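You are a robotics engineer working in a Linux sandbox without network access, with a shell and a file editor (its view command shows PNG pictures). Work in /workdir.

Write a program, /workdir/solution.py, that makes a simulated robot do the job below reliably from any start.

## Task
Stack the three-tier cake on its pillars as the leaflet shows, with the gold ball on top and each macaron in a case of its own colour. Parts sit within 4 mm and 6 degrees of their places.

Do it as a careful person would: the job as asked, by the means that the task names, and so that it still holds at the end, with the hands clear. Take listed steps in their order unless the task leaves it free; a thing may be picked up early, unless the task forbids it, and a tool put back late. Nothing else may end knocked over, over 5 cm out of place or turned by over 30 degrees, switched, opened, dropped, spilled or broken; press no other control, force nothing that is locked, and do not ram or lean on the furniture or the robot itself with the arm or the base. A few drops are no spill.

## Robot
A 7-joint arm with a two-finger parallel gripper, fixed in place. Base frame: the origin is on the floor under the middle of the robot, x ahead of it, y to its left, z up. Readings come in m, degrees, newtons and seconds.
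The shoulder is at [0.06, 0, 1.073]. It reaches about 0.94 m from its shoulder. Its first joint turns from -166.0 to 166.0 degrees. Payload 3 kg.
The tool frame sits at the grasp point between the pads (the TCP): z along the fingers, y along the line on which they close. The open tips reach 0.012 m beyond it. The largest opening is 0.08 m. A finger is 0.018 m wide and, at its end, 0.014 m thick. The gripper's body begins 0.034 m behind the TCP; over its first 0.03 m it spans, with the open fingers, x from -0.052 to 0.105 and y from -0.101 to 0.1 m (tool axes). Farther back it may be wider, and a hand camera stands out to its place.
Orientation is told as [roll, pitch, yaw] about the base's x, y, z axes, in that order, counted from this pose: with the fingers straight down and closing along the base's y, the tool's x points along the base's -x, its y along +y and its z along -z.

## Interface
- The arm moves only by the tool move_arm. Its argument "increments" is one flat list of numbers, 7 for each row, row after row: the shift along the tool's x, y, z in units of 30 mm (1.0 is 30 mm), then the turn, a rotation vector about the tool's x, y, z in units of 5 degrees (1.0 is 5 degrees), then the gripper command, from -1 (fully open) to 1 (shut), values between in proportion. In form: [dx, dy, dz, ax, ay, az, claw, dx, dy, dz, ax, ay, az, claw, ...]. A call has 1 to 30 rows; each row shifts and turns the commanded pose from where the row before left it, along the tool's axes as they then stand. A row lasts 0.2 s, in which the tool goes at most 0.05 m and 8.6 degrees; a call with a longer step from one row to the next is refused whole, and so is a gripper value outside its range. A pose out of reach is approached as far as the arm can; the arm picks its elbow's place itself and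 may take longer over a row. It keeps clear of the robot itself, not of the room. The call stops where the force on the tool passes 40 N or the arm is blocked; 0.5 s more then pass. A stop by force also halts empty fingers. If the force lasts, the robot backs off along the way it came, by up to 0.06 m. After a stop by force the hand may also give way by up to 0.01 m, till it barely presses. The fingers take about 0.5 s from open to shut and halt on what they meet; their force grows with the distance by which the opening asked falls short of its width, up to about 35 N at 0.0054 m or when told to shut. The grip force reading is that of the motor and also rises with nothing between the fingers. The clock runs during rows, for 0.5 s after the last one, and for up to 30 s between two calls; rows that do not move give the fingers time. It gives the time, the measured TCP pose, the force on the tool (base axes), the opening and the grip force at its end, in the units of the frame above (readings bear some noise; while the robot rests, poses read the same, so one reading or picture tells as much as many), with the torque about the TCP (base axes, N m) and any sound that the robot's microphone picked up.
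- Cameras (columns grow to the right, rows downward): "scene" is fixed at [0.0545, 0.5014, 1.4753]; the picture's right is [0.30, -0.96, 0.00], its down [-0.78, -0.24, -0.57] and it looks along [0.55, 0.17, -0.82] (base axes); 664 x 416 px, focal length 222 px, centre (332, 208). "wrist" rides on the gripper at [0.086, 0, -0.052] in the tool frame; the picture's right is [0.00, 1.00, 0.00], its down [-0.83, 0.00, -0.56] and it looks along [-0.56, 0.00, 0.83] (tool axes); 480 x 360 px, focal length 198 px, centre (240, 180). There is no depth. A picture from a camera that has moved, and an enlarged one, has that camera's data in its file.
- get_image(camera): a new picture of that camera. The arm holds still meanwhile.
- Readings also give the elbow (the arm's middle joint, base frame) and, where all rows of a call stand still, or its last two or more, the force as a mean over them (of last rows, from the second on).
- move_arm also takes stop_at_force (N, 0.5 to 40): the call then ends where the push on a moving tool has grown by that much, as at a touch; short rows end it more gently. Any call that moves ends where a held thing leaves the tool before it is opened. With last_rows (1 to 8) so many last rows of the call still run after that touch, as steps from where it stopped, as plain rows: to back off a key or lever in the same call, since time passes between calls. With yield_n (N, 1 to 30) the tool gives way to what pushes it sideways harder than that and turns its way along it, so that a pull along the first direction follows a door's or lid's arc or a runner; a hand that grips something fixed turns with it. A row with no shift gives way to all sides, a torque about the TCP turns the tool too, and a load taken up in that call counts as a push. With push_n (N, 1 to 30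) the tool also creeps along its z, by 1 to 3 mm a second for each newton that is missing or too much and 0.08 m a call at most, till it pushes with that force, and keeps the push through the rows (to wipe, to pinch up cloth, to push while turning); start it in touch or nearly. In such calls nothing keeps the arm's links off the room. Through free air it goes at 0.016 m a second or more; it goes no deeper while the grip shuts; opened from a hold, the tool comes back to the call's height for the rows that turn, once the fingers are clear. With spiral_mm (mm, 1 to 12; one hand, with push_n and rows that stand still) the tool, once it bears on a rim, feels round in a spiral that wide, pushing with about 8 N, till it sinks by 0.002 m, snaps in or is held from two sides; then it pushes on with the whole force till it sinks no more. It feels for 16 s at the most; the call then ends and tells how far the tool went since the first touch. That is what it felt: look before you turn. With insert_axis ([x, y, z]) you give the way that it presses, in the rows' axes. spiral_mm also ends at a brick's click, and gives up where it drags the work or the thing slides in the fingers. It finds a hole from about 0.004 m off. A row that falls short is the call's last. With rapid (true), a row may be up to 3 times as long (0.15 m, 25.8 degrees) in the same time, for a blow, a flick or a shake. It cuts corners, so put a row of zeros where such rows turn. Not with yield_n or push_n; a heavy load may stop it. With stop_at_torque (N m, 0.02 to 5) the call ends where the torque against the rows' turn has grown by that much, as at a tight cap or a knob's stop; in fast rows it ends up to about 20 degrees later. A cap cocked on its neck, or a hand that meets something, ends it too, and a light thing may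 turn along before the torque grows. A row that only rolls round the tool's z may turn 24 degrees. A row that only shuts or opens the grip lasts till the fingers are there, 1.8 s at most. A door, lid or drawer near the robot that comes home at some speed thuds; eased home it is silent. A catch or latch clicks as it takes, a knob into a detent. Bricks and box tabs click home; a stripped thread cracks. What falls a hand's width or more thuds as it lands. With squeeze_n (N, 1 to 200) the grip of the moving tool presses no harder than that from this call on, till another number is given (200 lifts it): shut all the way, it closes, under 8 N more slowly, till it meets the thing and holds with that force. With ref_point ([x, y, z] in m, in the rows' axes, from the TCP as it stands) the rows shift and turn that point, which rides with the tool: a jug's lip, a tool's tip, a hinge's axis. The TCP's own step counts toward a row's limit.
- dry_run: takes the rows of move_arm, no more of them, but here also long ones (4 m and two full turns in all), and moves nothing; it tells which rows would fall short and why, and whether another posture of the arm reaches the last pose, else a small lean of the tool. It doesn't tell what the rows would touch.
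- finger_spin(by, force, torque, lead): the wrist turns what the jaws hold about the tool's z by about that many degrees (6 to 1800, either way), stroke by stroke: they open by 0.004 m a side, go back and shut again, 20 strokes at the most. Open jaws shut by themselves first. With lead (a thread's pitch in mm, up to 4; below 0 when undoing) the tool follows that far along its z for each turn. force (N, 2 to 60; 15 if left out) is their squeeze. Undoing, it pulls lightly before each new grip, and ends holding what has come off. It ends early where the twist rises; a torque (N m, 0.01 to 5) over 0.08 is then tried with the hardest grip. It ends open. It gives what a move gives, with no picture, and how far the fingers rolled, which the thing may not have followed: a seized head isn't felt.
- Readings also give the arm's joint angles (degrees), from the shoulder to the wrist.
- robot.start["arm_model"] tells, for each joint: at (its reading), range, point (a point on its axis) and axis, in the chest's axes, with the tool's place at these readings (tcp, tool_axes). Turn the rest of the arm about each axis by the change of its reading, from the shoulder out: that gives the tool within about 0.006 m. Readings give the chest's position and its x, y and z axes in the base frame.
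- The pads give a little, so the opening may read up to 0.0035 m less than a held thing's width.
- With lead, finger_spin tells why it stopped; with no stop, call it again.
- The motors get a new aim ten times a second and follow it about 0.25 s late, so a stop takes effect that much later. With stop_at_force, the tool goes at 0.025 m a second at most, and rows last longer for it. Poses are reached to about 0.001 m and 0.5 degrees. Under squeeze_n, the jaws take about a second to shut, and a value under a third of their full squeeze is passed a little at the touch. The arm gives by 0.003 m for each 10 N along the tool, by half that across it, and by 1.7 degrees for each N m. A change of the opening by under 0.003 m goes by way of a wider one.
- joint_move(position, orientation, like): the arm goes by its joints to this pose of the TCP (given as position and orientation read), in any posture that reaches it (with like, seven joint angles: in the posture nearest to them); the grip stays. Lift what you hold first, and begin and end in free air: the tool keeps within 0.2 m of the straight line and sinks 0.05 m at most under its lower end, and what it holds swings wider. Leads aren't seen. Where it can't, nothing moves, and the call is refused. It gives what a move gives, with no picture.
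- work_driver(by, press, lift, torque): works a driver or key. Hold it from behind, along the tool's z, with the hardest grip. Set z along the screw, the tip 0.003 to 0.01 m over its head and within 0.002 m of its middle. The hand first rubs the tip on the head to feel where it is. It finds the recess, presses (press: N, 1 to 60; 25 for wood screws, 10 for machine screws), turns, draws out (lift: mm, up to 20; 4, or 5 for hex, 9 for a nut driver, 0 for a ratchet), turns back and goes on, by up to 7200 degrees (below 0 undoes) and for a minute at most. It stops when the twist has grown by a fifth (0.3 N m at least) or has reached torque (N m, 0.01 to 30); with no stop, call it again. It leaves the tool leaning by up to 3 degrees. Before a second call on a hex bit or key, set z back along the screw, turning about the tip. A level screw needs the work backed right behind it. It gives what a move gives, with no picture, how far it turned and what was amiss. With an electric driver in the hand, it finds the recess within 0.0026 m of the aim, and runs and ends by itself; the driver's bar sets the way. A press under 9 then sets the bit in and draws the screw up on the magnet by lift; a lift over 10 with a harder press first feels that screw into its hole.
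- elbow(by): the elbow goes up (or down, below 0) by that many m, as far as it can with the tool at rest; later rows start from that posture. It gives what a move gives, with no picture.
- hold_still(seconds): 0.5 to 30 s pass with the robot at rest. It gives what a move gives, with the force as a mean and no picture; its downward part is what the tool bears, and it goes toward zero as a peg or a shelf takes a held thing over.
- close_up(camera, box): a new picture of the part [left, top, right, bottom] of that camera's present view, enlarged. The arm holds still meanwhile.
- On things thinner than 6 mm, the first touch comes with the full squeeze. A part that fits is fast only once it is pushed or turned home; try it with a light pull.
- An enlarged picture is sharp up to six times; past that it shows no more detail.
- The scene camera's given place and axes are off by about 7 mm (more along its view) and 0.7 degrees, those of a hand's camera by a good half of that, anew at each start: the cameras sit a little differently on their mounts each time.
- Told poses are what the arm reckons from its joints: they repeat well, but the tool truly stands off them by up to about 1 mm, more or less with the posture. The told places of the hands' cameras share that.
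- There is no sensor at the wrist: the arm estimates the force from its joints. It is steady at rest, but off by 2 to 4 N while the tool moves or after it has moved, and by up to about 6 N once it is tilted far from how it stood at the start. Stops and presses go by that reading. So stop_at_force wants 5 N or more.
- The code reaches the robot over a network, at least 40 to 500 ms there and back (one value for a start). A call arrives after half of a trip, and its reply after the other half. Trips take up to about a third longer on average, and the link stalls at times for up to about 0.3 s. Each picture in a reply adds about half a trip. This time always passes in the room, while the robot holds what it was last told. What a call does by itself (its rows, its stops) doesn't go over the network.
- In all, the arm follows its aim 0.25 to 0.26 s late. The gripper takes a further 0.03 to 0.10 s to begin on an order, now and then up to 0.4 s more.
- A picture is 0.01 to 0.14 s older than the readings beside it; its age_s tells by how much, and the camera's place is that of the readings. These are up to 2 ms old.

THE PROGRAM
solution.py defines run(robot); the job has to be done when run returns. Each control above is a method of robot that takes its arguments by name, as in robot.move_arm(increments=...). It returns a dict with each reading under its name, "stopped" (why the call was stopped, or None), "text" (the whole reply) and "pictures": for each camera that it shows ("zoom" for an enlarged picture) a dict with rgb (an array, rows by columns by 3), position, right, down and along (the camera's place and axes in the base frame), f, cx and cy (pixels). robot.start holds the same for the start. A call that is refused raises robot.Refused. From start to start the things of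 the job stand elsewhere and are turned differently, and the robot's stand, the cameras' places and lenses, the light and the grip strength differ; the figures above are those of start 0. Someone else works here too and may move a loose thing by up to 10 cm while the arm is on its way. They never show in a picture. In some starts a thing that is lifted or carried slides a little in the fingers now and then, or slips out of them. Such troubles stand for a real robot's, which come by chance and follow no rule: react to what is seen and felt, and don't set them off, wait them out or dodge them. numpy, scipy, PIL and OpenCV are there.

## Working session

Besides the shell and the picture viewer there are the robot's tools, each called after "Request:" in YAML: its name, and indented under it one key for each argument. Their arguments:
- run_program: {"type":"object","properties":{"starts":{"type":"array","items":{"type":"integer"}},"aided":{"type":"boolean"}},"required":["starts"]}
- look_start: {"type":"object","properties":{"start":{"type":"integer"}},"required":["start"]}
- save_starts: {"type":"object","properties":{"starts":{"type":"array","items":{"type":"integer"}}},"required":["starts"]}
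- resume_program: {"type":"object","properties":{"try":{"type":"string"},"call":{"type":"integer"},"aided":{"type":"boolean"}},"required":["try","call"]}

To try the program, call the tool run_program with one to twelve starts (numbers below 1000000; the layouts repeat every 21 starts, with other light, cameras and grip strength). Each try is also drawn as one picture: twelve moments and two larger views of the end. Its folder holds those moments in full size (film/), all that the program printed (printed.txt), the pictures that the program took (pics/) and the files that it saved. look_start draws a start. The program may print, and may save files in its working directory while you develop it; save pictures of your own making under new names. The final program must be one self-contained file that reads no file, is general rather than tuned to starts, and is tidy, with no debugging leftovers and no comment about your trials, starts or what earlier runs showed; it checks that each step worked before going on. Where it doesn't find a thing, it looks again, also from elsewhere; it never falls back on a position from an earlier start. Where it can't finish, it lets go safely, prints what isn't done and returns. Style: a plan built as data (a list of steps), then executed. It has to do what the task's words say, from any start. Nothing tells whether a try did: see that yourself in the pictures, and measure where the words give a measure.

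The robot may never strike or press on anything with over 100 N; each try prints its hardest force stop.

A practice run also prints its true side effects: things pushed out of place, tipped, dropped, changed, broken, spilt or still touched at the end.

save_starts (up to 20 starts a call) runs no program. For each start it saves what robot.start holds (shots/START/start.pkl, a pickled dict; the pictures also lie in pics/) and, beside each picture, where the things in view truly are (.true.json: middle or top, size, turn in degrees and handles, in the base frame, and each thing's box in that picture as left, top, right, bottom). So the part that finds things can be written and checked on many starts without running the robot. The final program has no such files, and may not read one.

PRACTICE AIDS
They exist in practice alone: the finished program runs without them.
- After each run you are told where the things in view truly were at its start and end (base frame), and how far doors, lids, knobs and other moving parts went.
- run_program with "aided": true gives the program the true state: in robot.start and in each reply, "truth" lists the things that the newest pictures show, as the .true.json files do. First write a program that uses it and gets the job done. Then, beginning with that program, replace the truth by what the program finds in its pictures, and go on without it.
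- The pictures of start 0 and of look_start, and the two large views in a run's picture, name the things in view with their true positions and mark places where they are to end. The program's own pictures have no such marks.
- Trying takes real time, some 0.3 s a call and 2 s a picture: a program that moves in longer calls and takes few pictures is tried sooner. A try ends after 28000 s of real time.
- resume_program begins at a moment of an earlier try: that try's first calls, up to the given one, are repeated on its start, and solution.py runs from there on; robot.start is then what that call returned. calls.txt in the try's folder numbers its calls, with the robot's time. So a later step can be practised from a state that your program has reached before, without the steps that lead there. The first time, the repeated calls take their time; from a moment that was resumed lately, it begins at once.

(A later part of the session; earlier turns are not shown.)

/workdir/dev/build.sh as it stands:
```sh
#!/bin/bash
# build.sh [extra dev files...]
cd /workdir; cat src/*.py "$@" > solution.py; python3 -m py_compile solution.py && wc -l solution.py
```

```bash
cd /workdir; cat src/70_job.py
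```

```text
# -------------------------------------------------------------------------------------------- plan

@dataclass(frozen=True)
class Step:
    """Put a part on a tier: its seat is in that tier's frame, and it sinks into the seat by the depth."""
    label: str
    shape: Shape
    base: Tier
    seat: Pose
    depth: float


def make_plan(cases):
    """The leaflet's steps in their order; the sockets far from the robot are filled first."""
    def storey(base, pillar, tier):
        pillars = [Step(f"{pillar.name} {k} into the {base.name}", pillar, base, base.socket_floors[socket], base.socket_depth)
                   for k, socket in enumerate((0, 1, 3, 2), 1)]
        height = base.height - base.socket_depth + pillar.length - tier.CUP_DEPTH
        return pillars + [Step(f"{tier.name} onto the {pillar.name}s", tier, base, Pose(height * Z), tier.CUP_DEPTH)]

    return [
        *(Step(f"{colour} macaron into case {k}", MACARONS[colour], BOTTOM, Pose(place), BOTTOM.CASE_DEPTH)
          for k, (colour, place) in enumerate(cases, 1)),
        *storey(BOTTOM, LONG, MIDDLE),
        *storey(MIDDLE, SHORT, TOP),
        Step("gold ball into the top tier", BALL, TOP, TOP.socket_floors[0], TOP.socket_depth),
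    ]


# --------------------------------------------------------------------------------------------- job

class Job:
    ATTEMPTS, SEARCHES = 8, 3
    SURVEY = [(0.0, -0.05, 0.08, 36), (0.2, -0.02, 0.08, 36), (0.28, 0.0, 0.0, 18), (0.1, 0.08, 0.0, 18),
              (-0.1, 0.08, 0.0, 18), (-0.27, 0.1, 0.0, 18), (-0.38, -0.08, 0.0, 18)]
    NUDGES = 1e-3 * np.array([(0, 0, 0), (2, 0, 0), (-2, 0, 0), (0, 2, 0), (0, -2, 0), (4, 0, 0), (-4, 0, 0)])

    def __init__(self, robot):
        self.robot, self.scene = robot, Scene(robot.start)
        self.hand = Hand(robot, self.scene)
        self.arm, self.failures = self.hand.arm, 0
        self.taken_from = self.held_in_view = None

    def seat(self, step):
        return self.scene.tier(step.base).pose @ step.seat

    # Finding things

    def cake_guesses(self):
        for picture in self.robot.start["pictures"].values():
            yield from spot_cake(View(picture, Lens(np.median(picture["rgb"].reshape(-1, 3), axis=0))), self.scene.counter)
        for direction in (0, 45, 90, -45, -90):
            yield from spot_cake(self.hand.view_from_above(SHOULDER + 0.5 * heading(direction)), self.scene.counter)

    def find_cake(self):
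        """The bottom tier's rough pose, with its first socket the farthest, and an enlarged view of it from above."""
        for guess in self.cake_guesses():
            view = self.hand.view_from_above(guess)
            for centre in spot_cake(view, self.scene.counter):
                self.hand.lens.white = counter_colour(view, centre)
                view = self.hand.close_up(Thing(BOTTOM, Pose(centre)))
                for pose in spot_sockets(BOTTOM, view, Map(centre + BOTTOM.height * Z, 0.12, 0.001), 0.25):
                    return max(BOTTOM.variants(pose), key=lambda variant: apart(variant(X), SHOULDER)), view
        raise Trouble("the bottom tier isn't in sight")

    def socket_views(self, cake):
        views = []
        for side, pitch, back, height in ((0, 30, 0.0, 0.26), (0, -12, 0.22, 0.26), (0, 0, 0.09, 0.125), (-85, 10, 0.1, 0.26),
                                          (-85, 0, 0.08, 0.125), (90, 10, 0.1, 0.26), (90, 0, 0.08, 0.125), (170, 0, 0.12, 0.2)):
            yaw = azimuth(cake.p) + side
            with suppress(NoWay):
                self.hand.travel(camera_at(cake((BOTTOM.height + height) * Z) - back * heading(yaw), hand_axes(yaw, pitch)))
                views.append(self.hand.close_up(Thing(SOCKETS, cake)))
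        return views

    def survey(self):
        """Calibrates the camera and notes what stands where."""
        scene, self.hand.lens.mount = self.scene, Pose()
        cake, overhead = self.find_cake()
        scene.built = [Thing(BOTTOM, cake)]
        scene.built[0].pose = calibrate(self.hand.lens, self.socket_views(cake), cake)
        scene.counter, scene.cases = scene.cake.p[2], read_cases(overhead, scene.cake)
        outward, height = heading(azimuth(scene.cake.p)), 0.46 - 0.03 * (self.failures % 3)
        views = [self.hand.view_from_above(scene.cake.p + left * np.cross(Z, outward) + beyond * outward, height - drop, pitch)
                 for left, beyond, drop, pitch in self.SURVEY]
        leaflet = find_leaflet(views, scene.cake)
        scene.fixtures = LEAFLET.solids(leaflet) if leaflet else []
        for view in views:
            scene.note_rack(view)
        scene.note_edges(views)
        for view in views:
            scene.note(view)

    def search(self, shape):
        """Looks over the counter, beginning under the hand, till all parts of a shape are accounted for."""
        scene, here = self.scene, flat(self.arm.pose.p) + self.scene.counter * Z
        for point in [here] + sorted(scene.districts(), key=lambda district: apart(district, here)):
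            if not scene.missing(shape):
                return
            views = []
            for offset in 0.12 * heading(azimuth(point) + np.array([60, 180, 300]) + 40 * self.failures):
                with suppress(NoWay):
                    views.append(self.hand.view_from_above(point + offset, 0.42))
                    scene.note(views[-1])
            for thing in scene.strays(shape, views, point) if scene.missing(shape) and len(views) > 1 else []:
                if scene.missing(shape):
                    scene.loose.append(thing)
                    self.examine(thing)

    def examine(self, thing):
        """Measures a part in an odd pose from two sides and gives the last view, or forgets it if it isn't there."""
        views, solids = [], self.scene.solids(thing)
        with suppress(NoWay):
            for slant in (18.0, 35.0):
                self.hand.look_at(thing, 0.16 + thing.shape.size, slant, views[-1].pose.p if views else None)
                views.append(self.hand.close_up(thing, 0.04))
            pose, support = measure_stray(thing.shape, views, thing.pose, solids, 3)
            above_counter = pose(thing.shape.skin)[:, 2].min() > self.scene.counter - 0.005
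            if support > thing.shape.sure and above_counter and self.scene.admit(thing, pose, views):
                return views[-1]
        self.scene.forget(thing)
        return None

    def remeasure(self, thing, views, least):
        """Corrects a loose part's pose, and tells whether the last view shows so much of it there."""
        solids = self.scene.solids(thing)
        pose, _ = measure_loose(thing.shape, views, thing.pose, solids, 0.0045)
        _, support = Gauge(thing.shape, views[-1:], solids).fit(pose, (1, 1, 1, 1, 1, 1), (0.0012,))
        return support > least and self.scene.admit(thing, pose, views[:1])

    def locate(self, shape):
        """A part of this shape, measured from close by, and the view of it; one that lies in the way comes first."""
        scene = self.scene
        for _ in range(10):
            self.search(shape)
            if not scene.parts(shape):
                break
            guess = min(scene.parts(shape), key=lambda thing: (
                thing in scene.racked, apart(thing.middle, scene.cake.p) > BOTTOM.BOARD, apart(thing.middle, SHOULDER)))
            try:
                self.hand.look_at(guess, 0.16 + shape.size)
            except NoWay:
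                scene.forget(guess)
                continue
            scene.note(self.hand.picture())
            for thing in [thing for thing in scene.parts(shape) if apart(thing.middle, guess.middle) < 0.012]:
                view = self.hand.close_up(thing)
                view = view if self.remeasure(thing, [view], shape.plain + 0.02 * self.failures) else self.examine(thing)
                if view:
                    return thing, view
        raise Lost(f"no {shape.name} is in sight")

    def find_feet(self, thing):
        """Turns the top tier's pose to where its feet are; only low views show them."""
        views = []
        for _ in range(3):
            self.hand.look_at(thing, 0.2, 76.0, views[-1].pose.p if views else None)
            views.append(self.hand.close_up(thing))
            thing.pose, support = measure_feet(thing.shape, views, thing.pose, self.scene.solids(thing))
            if support > 0.5 and len(views) > 1:
                return
        raise Trouble("the top tier's feet aren't clear in the pictures")

    def track(self, base):
        """The pose of a tier of the cake, seen from over it; where the whole cake has been moved, that is noted."""
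        solids = self.scene.solids(base) + self.hand.load.solids
        pose, support = Gauge(base.shape, [self.hand.close_up(base)], solids).fit(base.pose, (2.5, 2.5, 0.5, 0.2, 0.2, 1.0))
        if support > 0.45:
            return pose
        gauge = Gauge(BOTTOM, [self.hand.view_from_above(self.scene.cake.p, 0.42)])
        rough = gauge.changed(self.scene.cake, gauge.search(self.scene.cake, (span(120, 4), span(120, 4), [0], [0], [0], [0]), 0.004))
        start = gauge.search(rough, (span(6, 2), span(6, 2), [0], [0], [0], span(44, 2)), 0.0015)
        pose, support = gauge.fit(rough, (10, 10, 0, 0, 0, 40), start=start)
        if support > 0.45 and apart(pose.p, self.scene.cake.p) > 0.003:
            self.scene.carry(self.scene.built, pose)
        raise Trouble(f"the {base.shape.name} isn't clear where it was")

    # Picking up

    def grip_costs(self, grips, shape, poses, solids):
        """The cost of each grip (second axis) on a part in each pose (first axis) and at each of its turns (third axis)."""
        stages = (0, 1) if any(grips[0].lead_in) else (0,)
        hands = [variant @ grip.pose.shifted(np.multiply(grip.lead_in, stage))
                 for pose in poses for grip in grips for variant in shape.variants(pose) for stage in stages]
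        costs = self.hand.rate(hands, grips[0].opening, solids).reshape(len(poses), len(grips), -1, len(stages))
        return costs.max(axis=3) + [[grip.risk] for grip in grips]

    def pair_costs(self, grips, shape, poses, targets, solids):
        """Like grip_costs, with the cost of putting the part in the handiest of the targets added."""
        there = self.grip_costs(grips, shape, targets, solids).min(axis=(0, 2))
        return self.grip_costs(grips, shape, poses, solids) + there[:, None]

    def choose_grips(self, thing, grips, targets):
        """The grips, best first, by which a part can be taken and put in one of the targets; after failures, others get their turn."""
        costs = self.pair_costs(grips, thing.shape, [thing.pose], targets, self.scene.solids(thing)).ravel()
        grips = thing.shape.all_of(grips)
        costs += 0.5 * self.hand.detour([thing.pose @ grip.pose for grip in grips])
        costs += np.random.default_rng(self.failures).uniform(0, max(self.failures - 1, 0), len(costs))
        return [grips[k] for k in cheapest(costs, 6)]

    def reach_for(self, thing, view, grips):
        """Brings the open fingers round a part in one of the grips, looking once more on the way, and gives that grip."""
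        shape, arm = thing.shape, self.arm

        def before(grip, height):
            return (thing.pose @ grip.pose.shifted(grip.lead_in)).shifted(height * thing.way_out)

        grip = grips[self.hand.approach([thing.pose @ grip.pose for grip in grips], [before(grip, shape.hover) for grip in grips])]
        arm.set_opening(grip.opening, squeeze_n=200)
        if not self.remeasure(thing, [view, self.hand.close_up(thing)], 0.7 * shape.sure):
            raise Trouble("it is no longer where it was")
        arm.move([before(grip, shape.hover)])
        arm.feel_to(before(grip, 0.0))
        if isinstance(shape, UpperTier):
            arm.move([before(grip, 0.0)], rest=2)
            if Gauge(self.hand.seen_as(shape), [self.hand.picture()]).fit(thing.pose, (1, 1, 1, 1, 1, 1), (0.0015,))[1] < 0.4:
                raise Trouble("it is no longer where it was")
            arm.feel_to(thing.pose @ grip.pose, 0.01)
        return grip

    def grasp(self, thing, view, grips):
        arm, grip = self.arm, self.reach_for(thing, view, grips)
        in_hand = Thing(thing.shape, arm.pose.inverse @ thing.pose)
        arm.squeeze(grip.squeeze)
        if not -0.006 < arm.opening - grip.width < 0.005:
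            raise Trouble("the fingers didn't close on it")
        self.scene.forget(thing)
        self.hand.held, self.hand.grip, arm.held_width, self.taken_from = in_hand, grip, arm.opening, thing.pose

    def pick_up(self, thing, view, grips):
        """Takes a part and lifts it till it is clear of any hole."""
        self.grasp(thing, view, grips)
        lifts = np.outer(np.arange(0.045, 0.08, 0.01), thing.way_out)
        clear = clearance(thing.pose(thing.shape.skin) + lifts[:, None], self.scene.solids()) > 0.008
        start = self.arm.aim
        self.arm.move([start.shifted(0.012 * thing.way_out)], 0.03)
        self.arm.move([start.shifted(lifts[clear.argmax()])], 0.06, rest=2)
        if thing.shape is BALL:
            self.measure_held()
        self.hand.come_inland()
        self.check_held()

    def measure_held(self):
        """Corrects the pose of the part in the hand; a pillar slides along its own axis, and a stick held crosswise is half hidden."""
        held, guess, view = self.hand.held, self.hand.load.pose, self.hand.close_up(self.hand.load)
        along = np.copysign(1, guess.axis @ view.tool.axis) * guess.axis if isinstance(held.shape, Pillar) else view.tool.axis
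        gauge = Gauge(self.hand.seen_as(held.shape), [view], frame=swing(view.tool.axis, along) @ view.tool.R, pivot=held.pose.inverse.p)
        pose, support = gauge.fit(guess, held.shape.play)
        if held.shape is not BALL or angle_between(held.pose.axis, -Z) < 50:
            slid, slid_support = gauge.fit(gauge.hunt(guess, held.shape.slides), held.shape.play)
            if slid_support > support + 0.03 and angle_between(slid.axis, guess.axis) < 35:
                pose, support = slid, slid_support
        pose = pose if support > 0.45 else guess
        held.pose, self.held_in_view = self.arm.pose.inverse @ pose, view.pose.inverse @ pose

    def check_held(self):
        """Measures the held part again; the ball's thin stick is only clear against the counter, so it stays where the camera had it."""
        if self.hand.held.shape is BALL:
            self.hand.held.pose = self.arm.pose.inverse @ self.hand.picture().pose @ self.held_in_view
        else:
            self.measure_held()

    # Putting down

    def hover_over(self, targets, height):
        """Takes the held part over the handiest of some poses and their turns, and gives that pose."""
        held = self.hand.held
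        targets = [variant for target in targets for variant in held.shape.variants(target)]
        hands = [target @ held.pose.inverse for target in targets]
        order = cheapest(self.hand.rate(hands, self.hand.grip.release, self.scene.solids()) + 0.3 * self.hand.detour(hands), 5)
< truncated lines 272-313 >
...f.taken_from] if isinstance(shape, Tier) else places)

    # Moving parts on the counter

    def move_on_counter(self, thing, view, seat, turns, keep_off=()):
        """Puts a part down where, and turned so that, a grip that can seat it is possible."""
        shape, solids = thing.shape, self.scene.solids(thing)
        places = [upright(spot, yaw) @ shape.resting for spot in self.scene.free_spots(thing, keep_off) for yaw in turns]
        costs = self.pair_costs(shape.grips, shape, places, [seat], solids).min(axis=(1, 2)) + np.linspace(0, 1, len(places))
        places = [places[k] @ tip for k in cheapest(costs, 8) for tip in shape.tips]
        if not places:
            raise Trouble(f"there is no room to put the {shape.name} down")
        if grips := self.choose_grips(thing, shape.spare_grips, places):
            self.pick_up(thing, view, grips)
            self.put_down(places)
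        else:
            self.shove(thing, view)

    def shove(self, thing, view):
        """Searches for a few pushes after which the fingers can get round a part, and makes the first."""
        shape, solids, seen = thing.shape, self.scene.solids(thing), [thing.pose]
        branches = [] if thing.may_stand_in_hole else [(0.0, thing.pose, [])]
        while branches and len(seen) < 150:
            _, pose, pushes = branches.pop(0)
            if pushes and np.isfinite(self.grip_costs(shape.spare_grips, shape, [pose], solids)).any():
                return self.push(thing, view, *pushes[0])
            part = Thing(shape, pose)
            places = [place for place in shape.shoves(pose) if self.scene.can_shove(part, place, solids)
                      and not any(np.all(np.less(place.gap(other), (0.008, 8))) for other in seen)]
            plans = self.slides(part, places, np.zeros(len(places)), solids)
            seen += [place for place, _ in plans]
            branches += [(cramp + len(pushes) + grip.risk / 2, place, pushes + [(place, grip)])
                         for (place, grip), cramp in zip(plans, self.cramps(part, [place for place, _ in plans], solids))]
            branches.sort(key=lambda branch: branch[0])
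        raise Trouble("the fingers have no room round it")

    def cramps(self, thing, places, solids):
        """For a part in each place, how short of room and how strained the arm is in the best of its spare grips."""
        hand, grips, costs = self.hand, thing.shape.all_of(thing.shape.spare_grips), []
        fingers = finger_skin(grips[0].opening)
        rooms = hand.room([thing.pose @ grip.pose for grip in grips], np.vstack([fingers, HAND_SKIN]), [])
        grips = [grips[k] for k in np.flatnonzero(rooms >= min(rooms.max(), 0.0))]
        for place in places:
            poses = [place @ grip.pose for grip in grips[::len(grips) // 200 + 1]]
            rooms = [hand.room(poses, fingers, solids, -0.01) + 0.01, hand.room(poses, HAND_SKIN, solids), hand.elbow_room(poses, solids)]
            costs.append(np.min(hand.strain(poses) + 300 * np.maximum(0.018 - np.array(rooms), 0).sum(axis=0)))
        return costs

    def slides(self, thing, places, costs, solids):
        """Pairs of a place and the best grip that slides a part there past the solids, the best first."""
        plans, totals = [], []
        for k in cheapest(costs, 60):
            stages = [thing.pose.toward(places[k], share) for share in np.linspace(0, 1, 7)]
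            if grips := thing.shape.sliding_grips(thing.pose, places[k], -self.scene.front.R[:, 1]):
                hands = [thing.pose @ grip.pose.shifted(grip.lead_in) for grip in grips] + [stage @ grip.pose for stage in stages for grip in grips]
                efforts = self.hand.rate(hands, grips[0].opening, solids).reshape(-1, len(grips)).max(axis=0) + [grip.risk for grip in grips]
                plans += [(places[k], grips[best]) for best in cheapest(efforts, 1)]
                totals += [costs[k] + efforts[best] for best in cheapest(efforts, 1)]
        return [plans[k] for k in np.argsort(totals)]

    def slides_to_edge(self, thing, seat, solids):
        """Slides after which a tier overhangs the counter so that a grip can seat it, best with free counter behind and beside it."""
        scene, start, shape = self.scene, thing.pose, thing.shape
        spots = scene.front([(along, shape.tuck - 0.017, 0.0) for along in scene.front.inverse(start.p)[0] + span(0.27, 0.015)])
        spots = spots[(scene.side.inverse(spots)[:, 1] > shape.rim) & scene.can_slide(thing, spots, solids)]
        places = [upright(spot, start.yaw + by) for spot in spots for by in shape.twists]
        if not places:
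            return []
        costs = self.pair_costs(shape.grips, shape, places, [seat], solids).min(axis=(1, 2))
        costs = (costs + [3 * apart(place.p, seat.p) + place.gap(start)[1] / 90 for place in places]).reshape(len(spots), -1)
        room = clearance(spots[:, None] + 0.1 * scene.front.R[:, 1] + 0.01 * Z, solids, 0.15) - shape.rim
        costs += 40 * (np.maximum(0.06 - room, 0) + np.maximum(0.13 - scene.side.inverse(spots)[:, 1], 0))[:, None]
        costs[costs > np.sort(costs, axis=1)[:, :3][:, -1:]] = np.inf
        return self.slides(thing, places, costs.ravel(), solids)

    def slide_aside(self, thing, lane, margin, seat):
        """The best slide that takes a tier out of a lane, to a place from which it can later be got to the edge, or None."""
        scene, solids = self.scene, self.scene.solids(thing)
        spots = Map(thing.pose.p, 0.25, 0.015).points.reshape(-1, 3)
        room = clearance(spots[:, None] + 0.02 * Z, solids + lane, 0.2) - thing.shape.rim
        fit = (room > margin) & (scene.inland(spots) > 0.038) & scene.can_slide(thing, spots, solids)
        costs = (4 * np.linalg.norm(spots - thing.pose.p, axis=1) + 4 * np.linalg.norm(spots - seat.p, axis=1)
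                 - 30 * np.minimum(room, 0.04) - 20 * np.minimum(scene.inland(spots), 0.07))
        plans = self.slides(thing, [upright(spot, thing.pose.yaw) for spot in spots[fit]], costs[fit], solids)
        for place, grip in plans[:8]:
            overshot = Thing(thing.shape, place.shifted(0.015 * heading(azimuth(place.p))))
            if self.slides_to_edge(overshot, seat, scene.solids(*scene.loose)):
                return place, grip
        return None

    def slide(self, thing, view, place, grip):
        """Slides a tier over the counter to a place."""
        (self.push if isinstance(thing.shape, PushedTier) else self.draw)(thing, view, place, grip)

    def push(self, thing, view, place, grip):
        self.reach_for(thing, view, [grip])
        self.arm.follow([thing.pose @ grip.pose, place @ grip.pose], 0.025, stop_at_force=18.0)
        thing.pose = self.arm.pose @ grip.pose.inverse
        self.arm.move([self.arm.aim.shifted(thing.pose.R @ grip.lead_in)], 0.03)
        self.hand.rise(thing.shape.hover, 0.1)
        self.arm.set_opening(FULL_OPENING)

    def draw(self, thing, view, place, grip):
        self.grasp(thing, view, [grip])
        for stage in (thing.pose.toward(place, 0.7), place):
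            hand = (stage @ self.hand.held.pose.inverse).p
            turned = turn(Z, stage.yaw - self.hand.load.pose.yaw) @ self.arm.aim.R
            self.arm.move([Pose([*hand[:2], self.arm.aim.p[2]], turned)], 0.05, rest=2)
            self.measure_held()
        self.scene.loose.append(self.let_go())

    def lanes(self, thing, seat):
        """For each of some slides to the counter's edge past the fixed things, the solids that the tier and the hand sweep."""
        lanes = {}
        for place, grip in self.slides_to_edge(thing, seat, self.scene.solids(*self.scene.loose)):
            stages = [thing.pose.toward(place, share) for share in np.linspace(0, 1, 12)]
            hands = [Block(stage @ grip.pose, (-0.025, -0.1, -0.09), (0.025, 0.1, -0.03)) for stage in stages]
            lanes.setdefault(tuple(place.p), solids_of(Thing(thing.shape, stage) for stage in stages) + hands)
        return list(lanes.values())

    def clear_way(self, thing, view, seat):
        """Moves the loose part that is most in a tier's way to the counter's edge, or the tier to where both have more room."""
        others, lanes, keep_off = [other for other in self.scene.loose if other is not thing], self.lanes(thing, seat), []
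        if others and lanes:
            other, view = self.locate(min(others, key=lambda other: clearance(other.pose(other.shape.skin), lanes[0], 1.0)).shape)
            higher_seat = seat.shifted(0.1 * Z)
            if not isinstance(other.shape, Tier):
                return self.move_on_counter(other, view, higher_seat, [other.pose.yaw], lanes[0])
            for margin, lane in itertools.product((0.022, 0.012), lanes):
                if plan := self.slide_aside(other, lane, margin, higher_seat):
                    self.slide(other, view, *plan)
                    return self.locate(other.shape)
            thing, view = self.locate(thing.shape)
            keep_off = [Drum(other.pose, apart(thing.pose.p, other.pose.p) - thing.shape.rim + 0.04, 0.0, 0.04)]
        if plan := self.slide_aside(thing, keep_off, 0.012, seat):
            return self.slide(thing, view, *plan)
        raise Trouble("it has no free way to the counter's edge")

    # Seating

    def place(self, step):
        """Puts the held part into its seat, feeling round for it if it meets an edge."""
        base, height = self.scene.tier(step.base), step.depth + step.shape.headroom
        seat = base.pose.inverse @ self.hover_over([self.seat(step)], height)
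        for nudge in self.NUDGES[:step.shape.tries] @ turn(Z, bearing(self.arm.aim.R[:, 0])).T:
            self.check_held()
            target = (self.track(base) @ seat).shifted(nudge)
            if self.lower(target, step.depth):
                self.let_go()
                return
            self.arm.move([self.arm.aim.shifted(0.005 * Z), (target @ self.hand.held.pose.inverse).shifted(height * Z)], 0.06, rest=2)
        raise Trouble("it doesn't go into its seat")

    def sits(self, step, thing, distance, lean):
        """Whether a part is so near its seat; a seated ball's stick is hidden, and so is its lean."""
        off = np.linalg.norm(self.seat(step).inverse(thing.middle) - step.shape.middle)
        return off < distance and abs(wrap(thing.pose.lean, 180 if step.shape.reversible else 360)) < (45 if step.shape is BALL else lean)

    def inspect(self, step):
        """Looks from up to three sides whether the part sits in its seat; if so, it counts as built."""
        shape, thing = step.shape, Thing(step.shape, self.seat(step))
        self.scene.loose.append(thing)
        distance, slant, margin = (0.15, 20.0, 0.04) if shape is BALL else (0.14 + shape.size, 45.0, 0.025)
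        if shape is BALL:
            self.hand.look_at(thing, distance, slant)
        views, solids = [self.hand.close_up(thing, margin)], self.scene.solids(thing)
        for _ in range(2):
            self.hand.look_at(thing, distance, slant, views[-1].pose.p)
            views.append(self.hand.close_up(thing, margin))
            thing.pose, support = Gauge(shape, views, solids).fit(self.seat(step), (3, 3, 3, 3, 3, 2))
            if shape is BALL:
                thing.pose = find_stick(views, thing.pose, solids)
            if support > 0.8 * shape.sure and self.sits(step, thing, 0.0036, 5.0):
                self.scene.forget(thing)
                self.scene.built.append(thing)
                return
        raise Trouble("it doesn't sit right")

    def fetch(self, step):
        """Picks a part up in a grip that can seat it, unless it lies in its seat; where there is no such grip, it is moved first."""
        shape, seat = step.shape, self.seat(step)
        for _ in range(6):
            thing, view = self.locate(shape)
            if shape is TOP:
                self.find_feet(thing)
            if self.sits(step, thing, 0.0028, 3.5):
                return self.scene.forget(thing)
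            if grips := self.choose_grips(thing, shape.grips, [seat]):
                return self.pick_up(thing, view, grips)
            if not isinstance(shape, Tier):
                self.move_on_counter(thing, view, seat, range(0, 360, 30))
            elif plans := self.slides_to_edge(thing, seat, self.scene.solids(thing)):
                self.slide(thing, view, *plans[0])
            else:
                self.clear_way(thing, view, seat)
        raise Trouble("there is no way to grip it")

    # Carrying out the plan

    def do(self, step):
        if self.hand.held and (self.hand.held.shape is not step.shape or step.shape is BALL or self.failures % 2 == 0):
            self.set_aside()
        if not self.hand.held:
            self.fetch(step)
        if self.hand.held:
            self.place(step)
        self.inspect(step)

    def recover(self, trouble):
        """Gets the hand clear of whatever it was at."""
        if isinstance(trouble, Slipped):
            self.hand.held, self.arm.held_width = None, 0.0
        if self.hand.held:
            self.hand.rise(0.02)
        else:
            self.arm.set_opening(self.arm.opening + 0.007)
            if angle_between(self.arm.aim.axis, -Z) > 80:
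                self.arm.move([self.arm.aim @ Pose(-0.035 * Z)], 0.03)
            self.hand.rise(0.06)
            self.arm.set_opening(FULL_OPENING)
        self.hand.settle()

    def attempt(self, label, action, *arguments):
        """Tries an action till it works, and tells whether it did."""
        troubles, self.hand.barred = [], []
        while len(troubles) < self.ATTEMPTS and sum(isinstance(trouble, Lost) for trouble in troubles) < self.SEARCHES:
            self.failures = len(troubles)
            try:
                if troubles:
                    self.recover(troubles[-1])
                action(*arguments)
                return True
            except (Trouble, ValueError, self.robot.Refused) as trouble:
                print(f"{label}: {trouble}")
                troubles.append(trouble)
        with suppress(Trouble, self.robot.Refused):
            self.recover(troubles[-1])
        return False

    def withdraw(self):
        """Puts down whatever is still held and takes the hand away from the cake."""
        if self.hand.held:
            self.set_aside()
        self.hand.travel(*(Pose(flat(SHOULDER) + 0.3 * heading(yaw) + 1.08 * Z, hand_axes(yaw)) for yaw in (0, -30, 30)))


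def run(robot):
    job = Job(robot)
    plan = make_plan(job.scene.cases) if job.attempt("survey", job.survey) else None
    while plan and job.attempt(plan[0].label, job.do, plan[0]):
        plan.pop(0)
    job.attempt("withdrawing", job.withdraw)
    if plan is None:
        print("Nothing is done: the things on the counter weren't found.")
    else:
        print("Not done: " + "; ".join(step.label for step in plan) if plan else "The cake is stacked.")
```

```bash
cd /workdir; sed -n 268,316p src/70_job.py; cat dev/t_plan2.py; cat dev/trailer.py
```

```text
        held = self.hand.held
        targets = [variant for target in targets for variant in held.shape.variants(target)]
        hands = [target @ held.pose.inverse for target in targets]
        order = cheapest(self.hand.rate(hands, self.hand.grip.release, self.scene.solids()) + 0.3 * self.hand.detour(hands), 5)
        return targets[order[self.hand.approach([hands[k] for k in order], [hands[k].shifted(height * Z) for k in order])]]

    def lower(self, target, depth):
        """Lowers the held part till it is in the target pose or meets something, and tells whether it is there."""
        arm, shape, goal = self.arm, self.hand.held.shape, target @ self.hand.held.pose.inverse
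        arm.move([goal.shifted(max(arm.aim.p[2] - goal.p[2], depth + 0.008) * Z)], 0.06)
        if arm.touch(goal.shifted((depth + 0.004) * Z), 7.0):
            return False
        if depth < 0.02:
            arm.touch(goal.shifted(-0.002 * Z), 7.0, 0.01)
            return arm.pose.p[2] - goal.p[2] < max(0.003, 0.3 * depth)
        arm.touch(goal.shifted((depth - 0.014) * Z), 7.0, 0.012)
        if arm.pose.p[2] - goal.p[2] > depth - 0.009:
            return False
        arm.set_opening(0.0, squeeze_n=4)
        arm.touch(goal, 7.0)
        return True

    def let_go(self):
        """Opens the fingers round the held part, draws them off, and gives the part."""
        arm, thing, grip = self.arm, self.hand.load, self.hand.grip
        self.hand.held, arm.held_width = None, 0.0
        arm.set_opening(grip.release)
        arm.move([arm.aim.shifted(thing.pose.R @ grip.lead_in + 0.001 * Z)], 0.02)
        self.hand.rise(0.012, 0.04)
        self.hand.rise(thing.shape.hover, 0.1)
        arm.set_opening(FULL_OPENING)
        return thing

    def put_down(self, places):
        """Leaves the held part on the counter in one of the poses."""
        place = self.hover_over(places, 0.03)
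        self.check_held()
        self.lower(place, 0.006)
        self.scene.loose.append(self.let_go())

    def set_aside(self):
        """Leaves the held part on a free spot of the counter, or a tier where it was taken."""
        shape = self.hand.held.shape
        rests = [spin(yaw) @ shape.resting for yaw in range(0, 360, 45)] + [Pose()] * isinstance(shape, Pillar)
        places = [Pose(spot) @ rest for spot in self.scene.free_spots(self.hand.load) for rest in rests]
        self.put_down([self.taken_from] if isinstance(shape, Tier) else places)

    # Moving parts on the counter

exec(open('/workdir/dev/off.py').read())
import multiprocessing as mp
np.set_printoptions(precision=0,suppress=True)
RUNS=sorted(glob.glob('runs/02[67]*'))+['runs/025_start50']
def one(c):
    rng=np.random.default_rng(c); d=RUNS[c%len(RUNS)]; s=int(d.split('start')[1])%21
    R=Rec(d); it=[i for i in R.items if i['name']=='survey'][0]; sn=it['after']; job=mk(R,sn,s%10); sc=job.scene; cake=sc.cake
    plan=make_plan([('pink',BOTTOM.CASE_CIRCLE*heading(15+60.*k)+.012*Z) for k in range(6)])
    sc.loose=[t for t in sc.loose if not isinstance(t.shape,Macaron)]
    sc.built+=[Thing(p.shape,cake@p.seat) for p in plan[:10]]; sc.racked=[t for t in sc.racked if t.shape is not LONG]
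    mid=sc.parts(MIDDLE)[0]; top=sc.parts(TOP)[0]; F=sc.front.inverse
    for t in (mid,top):
        for _ in range(200):
            p=t.pose.p+heading(rng.uniform(0,360))*rng.uniform(0,.1)*(rng.random()<.6)
            if sc.inland(p)>t.shape.rim*.7 and clearance((p+.01*Z)[None],sc.solids(t),.2)>t.shape.rim+.01: break
        t.pose=upright(p,rng.uniform(0,360))
    out=[f'{c} L{s} mid {F(mid.pose.p)[:2]*1e3} top {F(top.pose.p)[:2]*1e3}']; bad=False
    job.locate=lambda sh:(sc.parts(sh)[0],None)
    job.find_feet=lambda th:None
    def pk(th,v,g):
        job.th=th
        if not g: raise Trouble('no grips')
        if isinstance(th.shape,Tier):
            h=job.hand; h.arm.aim=h.arm.pose=(th.pose@g[0].pose).shifted(.045*Z); h.arm.opening=.014; h.held=Thing(th.shape,g[0].pose.inverse); sc.forget(th)
            h.arm.can_follow=lambda p:True; h.arm.move=lambda p,*a,**k:out.append('in '+str([(F(q(h.held.middle))*1e3).round().astype(int).tolist() for j,q in enumerate(p) if j==len(p)-1 or (j and np.linalg.norm(2*q.p-p[j-1].p-p[j+1].p)>1e-6 and p[j+1].p[2]>q.p[2] and q.p[2]==p[0].p[2])])); h.come_inland(); h.held=None
    def pd(pl): job.th.pose=pl[0]; out.append(f'{job.th.shape.name[:4]}->{F(job.th.middle)[:2]*1e3}')
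    def sl(th,v,pl,g):
        out.append(f'{th.shape.name[:3]}>{F(pl.p)[:2]*1e3}'); n=th.shape is TOP
        th.pose=upright(pl.p+flat(rng.normal(size=3))*.001,pl.yaw+rng.normal()*(6 if n else 1))
    job.pick_up=pk; job.put_down=pd; job.slide=sl; t=time.process_time()
    for k in (10,15):
        for tries in range(2):
            try: job.fetch(plan[k]); break
            except (Trouble,IndexError) as e: out.append('TROUBLE '+str(e)[:22])
        else: bad=True; break
        sh=plan[k].shape; out.append('|')
        sc.loose=[t for t in sc.loose if t.shape is not sh]; sc.built.append(Thing(sh,job.seat(plan[k])))
        if k==10: sc.built+=[Thing(p.shape,job.seat(p)) for p in plan[11:15]]; sc.racked=sc.racked[:1]
    return ('BAD ' if bad else 'ok  ')+' '.join(out)+f' [{time.process_time()-t:.0f}s]'
if __name__=='__main__':
    with mp.Pool(2) as p:
        for r in p.imap_unordered(one,[int(a) for a in sys.argv[1:]] or range(66)): print(r,flush=True)

# ======== dev logging ========
import time as _time, traceback as _tb, pickle as _pk
_LOG=open('log.txt','w'); _S={'truth':{}, 'n':0,'t':0}
np.set_printoptions(precision=1,suppress=True,linewidth=200)
_REC={'truth':[],'items':[]}
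_vi=View.__init__
def _vinit(self,*a,**k): _vi(self,*a,**k); self.n=len(_REC['truth'])-1
View.__init__=_vinit
def _p(p): return (p.p.copy(),p.R.copy())
def _snap(h):
    sc=h.scene; g=lambda G:[(t.shape.name,_p(t.pose)) for t in G]
    return dict(counter=sc.counter,cases=sc.cases,fixtures=[(type(f).__name__,dict(f.__dict__)) for f in sc.fixtures],built=g(sc.built),racked=g(sc.racked),loose=g(sc.loose),held=g([h.held]) if h.held else None,aim=_p(h.arm.aim),pose=_p(h.arm.pose),opening=h.arm.opening,white=h.lens.white,mount=_p(h.lens.mount),front=sc.front and _p(sc.front),side=sc.side and _p(sc.side),n=_S['n'],pic=len(_REC['truth'])-1)
def _ser(x):
    if isinstance(x,View): return ('view',x.n,x.opening)
    if isinstance(x,Pose): return ('pose',_p(x))
    if isinstance(x,Thing): return ('thing',x.shape.name,_p(x.pose))
    if isinstance(x,Shape): return ('shape',x.name)
    if isinstance(x,Grip): return ('grip',_p(x.pose))
    if isinstance(x,(Drum,Block)): return ('solid',)
    if isinstance(x,Step): return ('step',x.label)
    if isinstance(x,(list,tuple)): return [_ser(y) for y in x[:12]]
    return x
def _log(*a): print(f"[{_S['n']} p{len(_REC['truth'])-1}]",*a,file=_LOG,flush=True)
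def _f(p): return f"{p.p*1e3} yaw {p.yaw:.1f} lean {p.lean:.1f}"
def _h(p): return f"{p.p*1e3} r {apart(p.p,SHOULDER):.2f} q {Postures([p]).angles[0].round()[[0,4,5,6]]} lean {angle_between(p.axis,-Z):.0f}"
def _err(shape,pose):
    nm=shape.name.replace('gold ','chocolate '); c=pose(.036*Z) if shape is BALL else pose(shape.middle)
    T=[t for t in _S.get('now',[]) if t['name']==nm]
    if not T: return 'no truth'
    t=min(T,key=lambda t:np.linalg.norm(np.array(t['centre'])-c))
    return f"err {(c-t['centre'])*1e3} tilt {pose.lean:.1f}/{t['tilt']}"+(f" dyaw {wrap(pose.yaw-t['yaw']-45,90):.1f}" if isinstance(shape,Tier) else '')
class _Spy:
    def __init__(s,r): s._r=r; s.start=r.start; s.Refused=r.Refused
    def __getattr__(s,k):
        f=getattr(s._r,k)
        def g(**kw):
            if _S['n']>1300 or len(_REC['truth'])>300: raise RuntimeError('dev cap')
            r=f(**kw); _S['n']+=1; _S['t']=r.get('time_s',_S['t'])
            if r.get('pictures'): _S['now']=r.get('truth',[]); _REC['truth'].append(_S['now'])
            if r.get('stopped'): _log('   stopped:',str(r['stopped'])[:110],r.get('ft_force'))
            snd=[l for l in r.get('text','').split('\n') if 'sound' in l.lower() or 'heard' in l.lower()]
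            if snd and k!='dry_run': _log('   ',snd)
            if k=='dry_run' and 'would fall short' in r: _log('   dry:',r['text'][:200].replace('\n',' | '))
            _S['last']=r; _S['g']=r.get('grip_force',_S.get('g'))
            return r
        return g
def _wrap(cls,name,after):
    f=getattr(cls,name)
    def g(self,*a,**k):
        t=_time.process_time()
        h=getattr(self,'hand',self); item=dict(name=name,args=_ser(a),before=_snap(h))
        try: r=f(self,*a,**k)
        except Trouble as e:
            _log(name,'TROUBLE',type(e).__name__,e); item['trouble']=str(e); _REC['items'].append(item); raise
        if name!='travel': item.update(result=_ser(r),after=_snap(h),args_after=_ser(a)); _REC['items'].append(item)
        m=after(self,r,*a,**k)
        if m: _log(name,m,f'({_time.process_time()-t:.1f})')
        return r
    setattr(cls,name,g)
_fit=Gauge.fit
def _gfit(self,*a,**k):
    r=_fit(self,*a,**k); _S.setdefault('sup',[]).append(round(r[1],2)); return r
Gauge.fit=_gfit
_wrap(Job,'survey',lambda s,r:f"cake {_f(s.scene.cake)} at {s.scene.front.inverse(s.scene.cake.p)*1e3} mount {s.hand.lens.mount.p*1e3} loose {sorted(t.shape.name[:4] for t in s.scene.loose)} racked {len(s.scene.racked)} fixtures {len(s.scene.fixtures)}")
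_wrap(Job,'remeasure',lambda s,r,t,*a,**k:f"{t.shape.name} {r} {_S['sup'][-2:]} {_err(t.shape,t.pose)}")
_wrap(Job,'find_feet',lambda s,r,t:f"{_S['sup'][-2:]} {_err(t.shape,t.pose)}")
_wrap(Job,'choose_grips',lambda s,r,t,*a:f"{len(r)} {_h(t.pose@r[0].pose) if r else ''}")
_wrap(Job,'reach_for',lambda s,r,t,*a:f"{_S['sup'][-1]}" if isinstance(t.shape,Tier) else None)
_wrap(Job,'measure_held',lambda s,r:f"{_S['sup'][-2:]} open {s.arm.opening*1e3:.1f} g{_S.get('g')} in hand {s.hand.held.middle*1e3} axis {np.degrees(np.arcsin(s.hand.held.pose.axis[:2]))} {_err(s.hand.held.shape,s.hand.load.pose)}")
_wrap(Job,'track',lambda s,r,b:f"{_S['sup'][-1]} moved {(r.p-b.pose.p)*1e3} {r.yaw-b.pose.yaw:.1f}")
_wrap(Job,'lower',lambda s,r,t,d:f"{r} off {(s.hand.load.pose.p-t.p)*1e3} hand {_h(s.arm.pose)}")
_wrap(Job,'inspect',lambda s,r,st:f"{_S['sup'][-1]} off seat {(s.seat(st).inverse(s.scene.built[-1].middle)-st.shape.middle)*1e3} {_err(st.shape,s.scene.built[-1].pose)}")
_wrap(Job,'examine',lambda s,r,t:f"{t.shape.name} {bool(r)} {max(_S['sup'][-5:])} at {s.scene.front.inverse(t.middle)*1e3} {_err(t.shape,t.pose)}")
_fs=find_stick
def find_stick(views,pose,solids):
    r=_fs(views,pose,solids); _log('stick',r is not pose,f'{r.lean:.0f}',[round(angle_between(v.pose.p-pose(BALL.middle),Z)) for v in views]); return r
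_st=Scene.strays
def _strays(s,shape,views,point):
    r=_st(s,shape,views,point); _log('strays',shape.name,'near',s.front.inverse(point)*1e3,[s.front.inverse(t.middle)*1e3 for t in r],'truth',[(s.front.inverse(t['centre'])*1e3,t['tilt']) for t in _S.get('now',[]) if t['name']==shape.name.replace('gold ','chocolate ')]); return r
Scene.strays=_strays
_wrap(Job,'slides_to_edge',lambda s,r,t,*a:f"{len(r)} from {s.scene.front.inverse(t.pose.p)*1e3} yaw {t.pose.yaw:.0f} to "+(f"{s.scene.front.inverse(r[0][0].p)*1e3} yaw {r[0][0].yaw:.0f} grip {bearing(t.pose.R@r[0][1].pose.p)+45:.0f}" if r else 'None'))
_wrap(Job,'slide',lambda s,r,t,v,p,g:f"{t.shape.name} to {s.scene.front.inverse(p.p)*1e3} {_h(p@g.pose)} real q {s.arm.joints}")
_sw=Hand.swing_to
def _swing(s,goal):
    q=s.arm.joints; r=_sw(s,goal)
    if not r or abs(q[4]-s.arm.joints[4])>60 or q[5]<10: _log('swing',r,q.round(),'->',s.arm.joints.round(),'z',round(s.arm.aim.p[2],2))
    return r
Hand.swing_to=_swing
_wrap(Job,'put_down',lambda s,r,p:f"{s.scene.loose[-1].shape.name} {s.scene.front.inverse(s.scene.loose[-1].middle)*1e3}")
_wrap(Job,'grasp',lambda s,r,t,*a:f"{_h(s.arm.pose)} real q {_S['last'].get('joint angles')} open {s.arm.opening*1e3:.1f}" if isinstance(t.shape,Tier) or t.shape is BALL else None)
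_wrap(Hand,'travel',lambda *a,**k:None)
_wrap(Job,'locate',lambda *a,**k:None)
_wrap(Job,'let_go',lambda s,r:' '.join(f"{t['centre']} t{t['tilt']}" for t in _S['last'].get('truth',[]) if t['name']==r.shape.name.replace('gold ','chocolate ') and np.linalg.norm(t['centre']-r.middle)<.03))
_do=Job.do
def _jdo(self,step):
    _log('==',step.label,self.failures)
    try: return _do(self,step)
    except Exception as e: _log('TROUBLE',type(e).__name__,e,'' if isinstance(e,Trouble) else _tb.format_exc()); raise
Job.do=_jdo
_run=run
def run(robot):
    t=_time.time()
    try: _run(_Spy(robot))
    except Exception: print(_tb.format_exc()[-900:]); _log(_tb.format_exc())
    _REC['start']={k:v for k,v in robot.start.items() if k!='pictures'}; _pk.dump(_REC,open('rec.pkl','wb'))
    _log('end real',round(_time.time()-t),'cpu',round(_time.process_time()))
```

```bash
cd /workdir; diff -r /tmp/src_030 src | head -300
```

```text
diff -r /tmp/src_030/25_models.py src/25_models.py
41a42
>     SHOVES = (0.02, 0.04, 0.07)
60a62,85
>     def shoves(self, pose):
>         """Poses to which a finger can push the part."""
>         return [pose.shifted(shift) for length in self.SHOVES for shift in circle(length, 0.0, 12)]
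> 
>     def backs(self, start, place):
>         """Where a finger may meet the part to push it to a place."""
>         return [start(self.middle) - self.width / 2 * unit(place.p - start.p)]
> 
>     def sliding_grips(self, start, place, outward):
>         """The shut fingers behind the part, upright or leaning; for a short way also with their tips pressed on top of it."""
>         way, (distance, angle), grips = unit(place(self.middle) - start(self.middle)), start.gap(place), []
>         for point, side, pitch in itertools.product(self.backs(start, place), range(0, 360, 90), (0, -12, -24, 15, 30, 45, 60)):
>             axes = hand_axes(bearing(way) + side, pitch)
>             tips = finger_skin(0.0)[:24] @ axes.T
>             centre = flat(tips.mean(axis=0))
>             front = centre + ((tips - centre) @ way).max() * way + (tips[:, 2].min() + 0.005) * Z
>             grips.append(Grip(Pose(point - front, axes), 0.0, 0.0, 0.0, 0, -0.004 * way))
>         if distance < 0.025 and angle < 1:
>             tops = flat(start(self.middle + np.outer(0.75 * self.core[::4], Z))) + start(self.skin)[:, 2].max() * Z
>             grips += [Grip(Pose(top + (FINGER_TIP - 0.002) * Z - 0.002 * way, hand_axes(yaw)), 0.0, 0.0, 0.0, 0, 0.005 * Z, 2.0)
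>                       for top in tops for yaw in bearing(way) + np.arange(0, 360, 15)]
>         return [grip.moved(start.inverse) for grip in grips
>                 if clearance(grip.pose.shifted(grip.lead_in)(finger_skin(0.0)), self.solids(start)) > 0.002]
> 
124c149,150
<         self.spare_grips = [self.shallow_grip(share * length, pitch) for share in (0.25, 0.5, 0.75) for pitch in (-90, -75, -60, -45, 65)]
---
>         self.spare_grips = [self.shallow_grip(share * length, pitch) for share in (0.1, 0.25, 0.5, 0.75, 0.9)
>                             for pitch in (-90, -75, -60, -45, 75, 65, 55)]
127a154,167
> 
>     def shoves(self, pose):
>         """A lying pillar goes along its axis, rolls across it, or swings round one of its ends."""
>         ways = heading(bearing(pose.axis) + np.arange(0, 360, 90))
>         return [pose.shifted(length * way) for length in self.SHOVES for way in ways] + [
>             pose.turned(turn(Z, angle), pose(end * Z)) for angle in (-35, -18, 18, 35) for end in (0.0, self.length)]
> 
>     def backs(self, start, place):
>         """At its end the finger may be set off from a wall beside it; to swing it, the finger goes near the end that moves."""
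>         way, ends = unit(place(self.middle) - start(self.middle)), np.outer([-1, 1], self.middle) + self.middle
>         if abs(way @ start.axis) > 0.7:
>             return [start(self.middle) - self.length / 2 * way + aside * np.cross(Z, way) for aside in span(0.01, 0.0045)]
>         first, second = np.linalg.norm(place(ends) - start(ends), axis=1)
>         return [start((0.5 + 0.3 * (second - first) / (second + first)) * self.length * Z) - (self.radius + 0.002) * way]
diff -r /tmp/src_030/50_scene.py src/50_scene.py
48a49,53
>     def can_shove(self, thing, place, solids):
>         """Whether a part gets to a place without coming nearer to the solids or the counter's edges than is safe, or than it is."""
>         room = clearance(np.array([thing.pose.toward(place, share)(thing.shape.skin) for share in np.linspace(0, 1, 8)]), solids)
>         return room.min() > min(room[0], 0.004) - 0.002 and self.inland(place(thing.shape.middle)) > min(self.inland(thing.middle), 0.1)
> 
128c133
<         """Gives a part a measured pose, raised out of the counter, if it rests there and shows its colour."""
---
>         """Gives a part a measured pose, raised out of the counter, if it rests there and shows its colour; one that lies isn't spun."""
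129a135
>         pose = pose.unspun if 45 < pose.lean < 135 else pose
diff -r /tmp/src_030/70_job.py src/70_job.py
209,210d208
<         if not grips:
<             raise Trouble("the fingers have no room round it")
327,328c325,359
<         self.pick_up(thing, view, self.choose_grips(thing, shape.spare_grips, places))
<         self.put_down(places)
---
>         if grips := self.choose_grips(thing, shape.spare_grips, places):
>             self.pick_up(thing, view, grips)
>             self.put_down(places)
>         else:
>             self.shove(thing, view)
> 
>     def shove(self, thing, view):
>         """Searches for a few pushes after which the fingers can get round a part, and makes the first."""
>         shape, solids, seen = thing.shape, self.scene.solids(thing), [thing.pose]
>         branches = [] if thing.may_stand_in_hole else [(0.0, thing.pose, [])]
>         while branches and len(seen) < 150:
>             _, pose, pushes = branches.pop(0)
>             if pushes and np.isfinite(self.grip_costs(shape.spare_grips, shape, [pose], solids)).any():
>                 return self.push(thing, view, *pushes[0])
>             part = Thing(shape, pose)
>             places = [place for place in shape.shoves(pose) if self.scene.can_shove(part, place, solids)
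>                       and not any(np.all(np.less(place.gap(other), (0.008, 8))) for other in seen)]
>             plans = self.slides(part, places, np.zeros(len(places)), solids)
>             seen += [place for place, _ in plans]
>             branches += [(cramp + len(pushes) + grip.risk / 2, place, pushes + [(place, grip)])
>                          for (place, grip), cramp in zip(plans, self.cramps(part, [place for place, _ in plans], solids))]
>             branches.sort(key=lambda branch: branch[0])
>         raise Trouble("the fingers have no room round it")
> 
>     def cramps(self, thing, places, solids):
>         """For a part in each place, how short of room and how strained the arm is in the best of its spare grips."""
>         hand, grips, costs = self.hand, thing.shape.all_of(thing.shape.spare_grips), []
>         fingers = finger_skin(grips[0].opening)
>         rooms = hand.room([thing.pose @ grip.pose for grip in grips], np.vstack([fingers, HAND_SKIN]), [])
>         grips = [grips[k] for k in np.flatnonzero(rooms >= min(rooms.max(), 0.0))]
>         for place in places:
>             poses = [place @ grip.pose for grip in grips[::len(grips) // 200 + 1]]
>             rooms = [hand.room(poses, fingers, solids, -0.01) + 0.01, hand.room(poses, HAND_SKIN, solids), hand.elbow_room(poses, solids)]
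>             costs.append(np.min(hand.strain(poses) + 300 * np.maximum(0.018 - np.array(rooms), 0).sum(axis=0)))
>         return costs
331c362
<         """Pairs of a place and the best grip that slides a tier there past the solids, the best first."""
---
>         """Pairs of a place and the best grip that slides a part there past the solids, the best first."""
335,339c366,370
<             grips = thing.shape.sliding_grips(thing.pose, places[k], -self.scene.front.R[:, 1])
<             efforts = [grip.risk + self.hand.rate([thing.pose @ grip.pose.shifted(grip.lead_in)] + [stage @ grip.pose for stage in stages],
<                                                   grip.opening, solids).max() for grip in grips]
<             plans += [(places[k], grips[best]) for best in cheapest(efforts, 1)]
<             totals += [costs[k] + efforts[best] for best in cheapest(efforts, 1)]
---
>             if grips := thing.shape.sliding_grips(thing.pose, places[k], -self.scene.front.R[:, 1]):
>                 hands = [thing.pose @ grip.pose.shifted(grip.lead_in) for grip in grips] + [stage @ grip.pose for stage in stages for grip in grips]
>                 efforts = self.hand.rate(hands, grips[0].opening, solids).reshape(-1, len(grips)).max(axis=0) + [grip.risk for grip in grips]
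>                 plans += [(places[k], grips[best]) for best in cheapest(efforts, 1)]
>                 totals += [costs[k] + efforts[best] for best in cheapest(efforts, 1)]
378c409
<         self.arm.touch(place @ grip.pose, 18.0)
---
>         self.arm.follow([thing.pose @ grip.pose, place @ grip.pose], 0.025, stop_at_force=18.0)
```

```bash
cd /workdir; dev/build.sh; (OMP_NUM_THREADS=1 timeout 200 python3 dev/t_plan2.py $(seq 0 15)) 2>&1 | cut -c1-260; python3 -m pyflakes solution.py 2>&1 | head; awk 'length>140{print FILENAME": "FNR": "length}' src/*.py
```

```text
2385 solution.py
ok  1 L3 mid [-267.  268.] top [-374.   59.] top>[-469.  268.] mid>[-312.   46.] in [[-311, 72, 79], [-311, 162, 129]] | top>[-378.   27.] in [[-353, 62, 75], [-353, 162, 125]] | [5s]
ok  2 L5 mid [-326.  265.] top [-326.   78.] top>[-188.   74.] mid>[-371.   47.] in [[-326, 82, 79], [-326, 162, 129]] | top>[-368.   27.] in [[-325, 67, 75], [-325, 162, 125]] | [6s]
ok  0 L1 mid [-253.  251.] top [-369.  110.] top>[-444.  149.] mid>[-268.   47.] in [[-269, 90, 79], [-269, 165, 129]] | top>[-248.   27.] in [[-248, 66, 75], [-248, 161, 125]] | [12s]
ok  3 L9 mid [-306.  279.] top [-250.  108.] top>[-197.   41.] mid>[-366.   47.] in [[-341, 91, 79], [-341, 161, 129]] | top>[-290.   27.] in [[-289, 62, 75], [-289, 162, 125]] | [6s]
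ok  4 L0 mid [-345.  269.] top [-293.   76.] top>[-187.   62.] mid>[-360.   47.] in [[-325, 92, 79], [-325, 162, 129]] | top>[-353.   27.] in [[-325, 61, 75], [-325, 161, 125]] | [6s]
ok  5 L2 mid [-270.  258.] top [-237.   70.] top>[-162.   46.] mid>[-330.   46.] in [[-311, 80, 79], [-311, 160, 129]] | top>[-268.   27.] in [[-267, 61, 75], [-267, 161, 125]] | [6s]
ok  6 L4 mid [-359.  247.] top [-372.   95.] top>[-203.   38.] mid>[-374.   47.] in [[-338, 76, 79], [-338, 161, 129]] | top>[-278.   27.] in [[-279, 47, 75], [-279, 162, 125]] | [6s]
ok  7 L6 mid [-266.  264.] top [-439.  131.] mid>[-266.   46.] in [[-266, 86, 79], [-266, 161, 129]] | top>[-394.   27.] in [[-338, 66, 75], [-338, 161, 125]] | [2s]
ok  8 L7 mid [-409.  310.] top [-251.   96.] mid>[-409.   46.] in [[-379, 83, 79], [-339, 163, 129]] | top>[-266.   27.] in [[-266, 54, 75], [-266, 164, 125]] | [3s]
ok  9 L8 mid [-338.  281.] top [-293.  108.] top>[-186.   73.] mid>[-368.   46.] in [[-325, 93, 79], [-325, 163, 129]] | top>[-261.   27.] in [[-263, 58, 75], [-263, 163, 125]] | [6s]
ok  10 L10 mid [-333.  275.] top [-302.   77.] top>[-207.   53.] mid>[-393.   46.] in [[-353, 76, 79], [-353, 161, 129]] | top>[-386.   27.] in [[-355, 66, 75], [-355, 161, 125]] | [7s]
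ok  11 L11 mid [-262.  287.] top [-340.  111.] top>[-181.   44.] mid>[-367.   46.] in [[-337, 82, 79], [-337, 162, 129]] | top>[-271.   27.] in [[-270, 52, 75], [-270, 162, 125]] | [5s]
ok  12 L12 mid [-360.  302.] top [-280.  145.] top>[-216.   67.] mid>[-420.   47.] in [[-355, 77, 79], [-355, 162, 129]] | top>[-278.   27.] in [[-278, 42, 75], [-278, 162, 125]] | [6s]
ok  13 L13 mid [-324.  252.] top [-306.   64.] top>[-178.   50.] mid>[-354.   46.] in [[-329, 92, 79], [-329, 162, 129]] | top>[-299.   27.] in [[-298, 65, 75], [-298, 160, 125]] | [6s]
ok  14 L14 mid [-364.  292.] top [-294.   99.] top>[-188.   85.] mid>[-379.   46.] in [[-320, 79, 79], [-320, 164, 129]] | top>[-262.   27.] top>[-353.   27.] in [[-317, 63, 75], [-317, 163, 125]] | [5s]
ok  15 L15 mid [-311.  218.] top [-377.   73.] top>[-483.  143.] mid>[-296.   46.] in [[-295, 77, 79], [-295, 162, 129]] | top>[-334.   27.] in [[-335, 63, 75], [-335, 163, 125]] | [5s]
python3.13: No module named pyflakes
src/25_models.py: 294: 143
src/50_scene.py: 56: 143
src/50_scene.py: 84: 141
src/70_job.py: 367: 148
src/70_job.py: 368: 141
```

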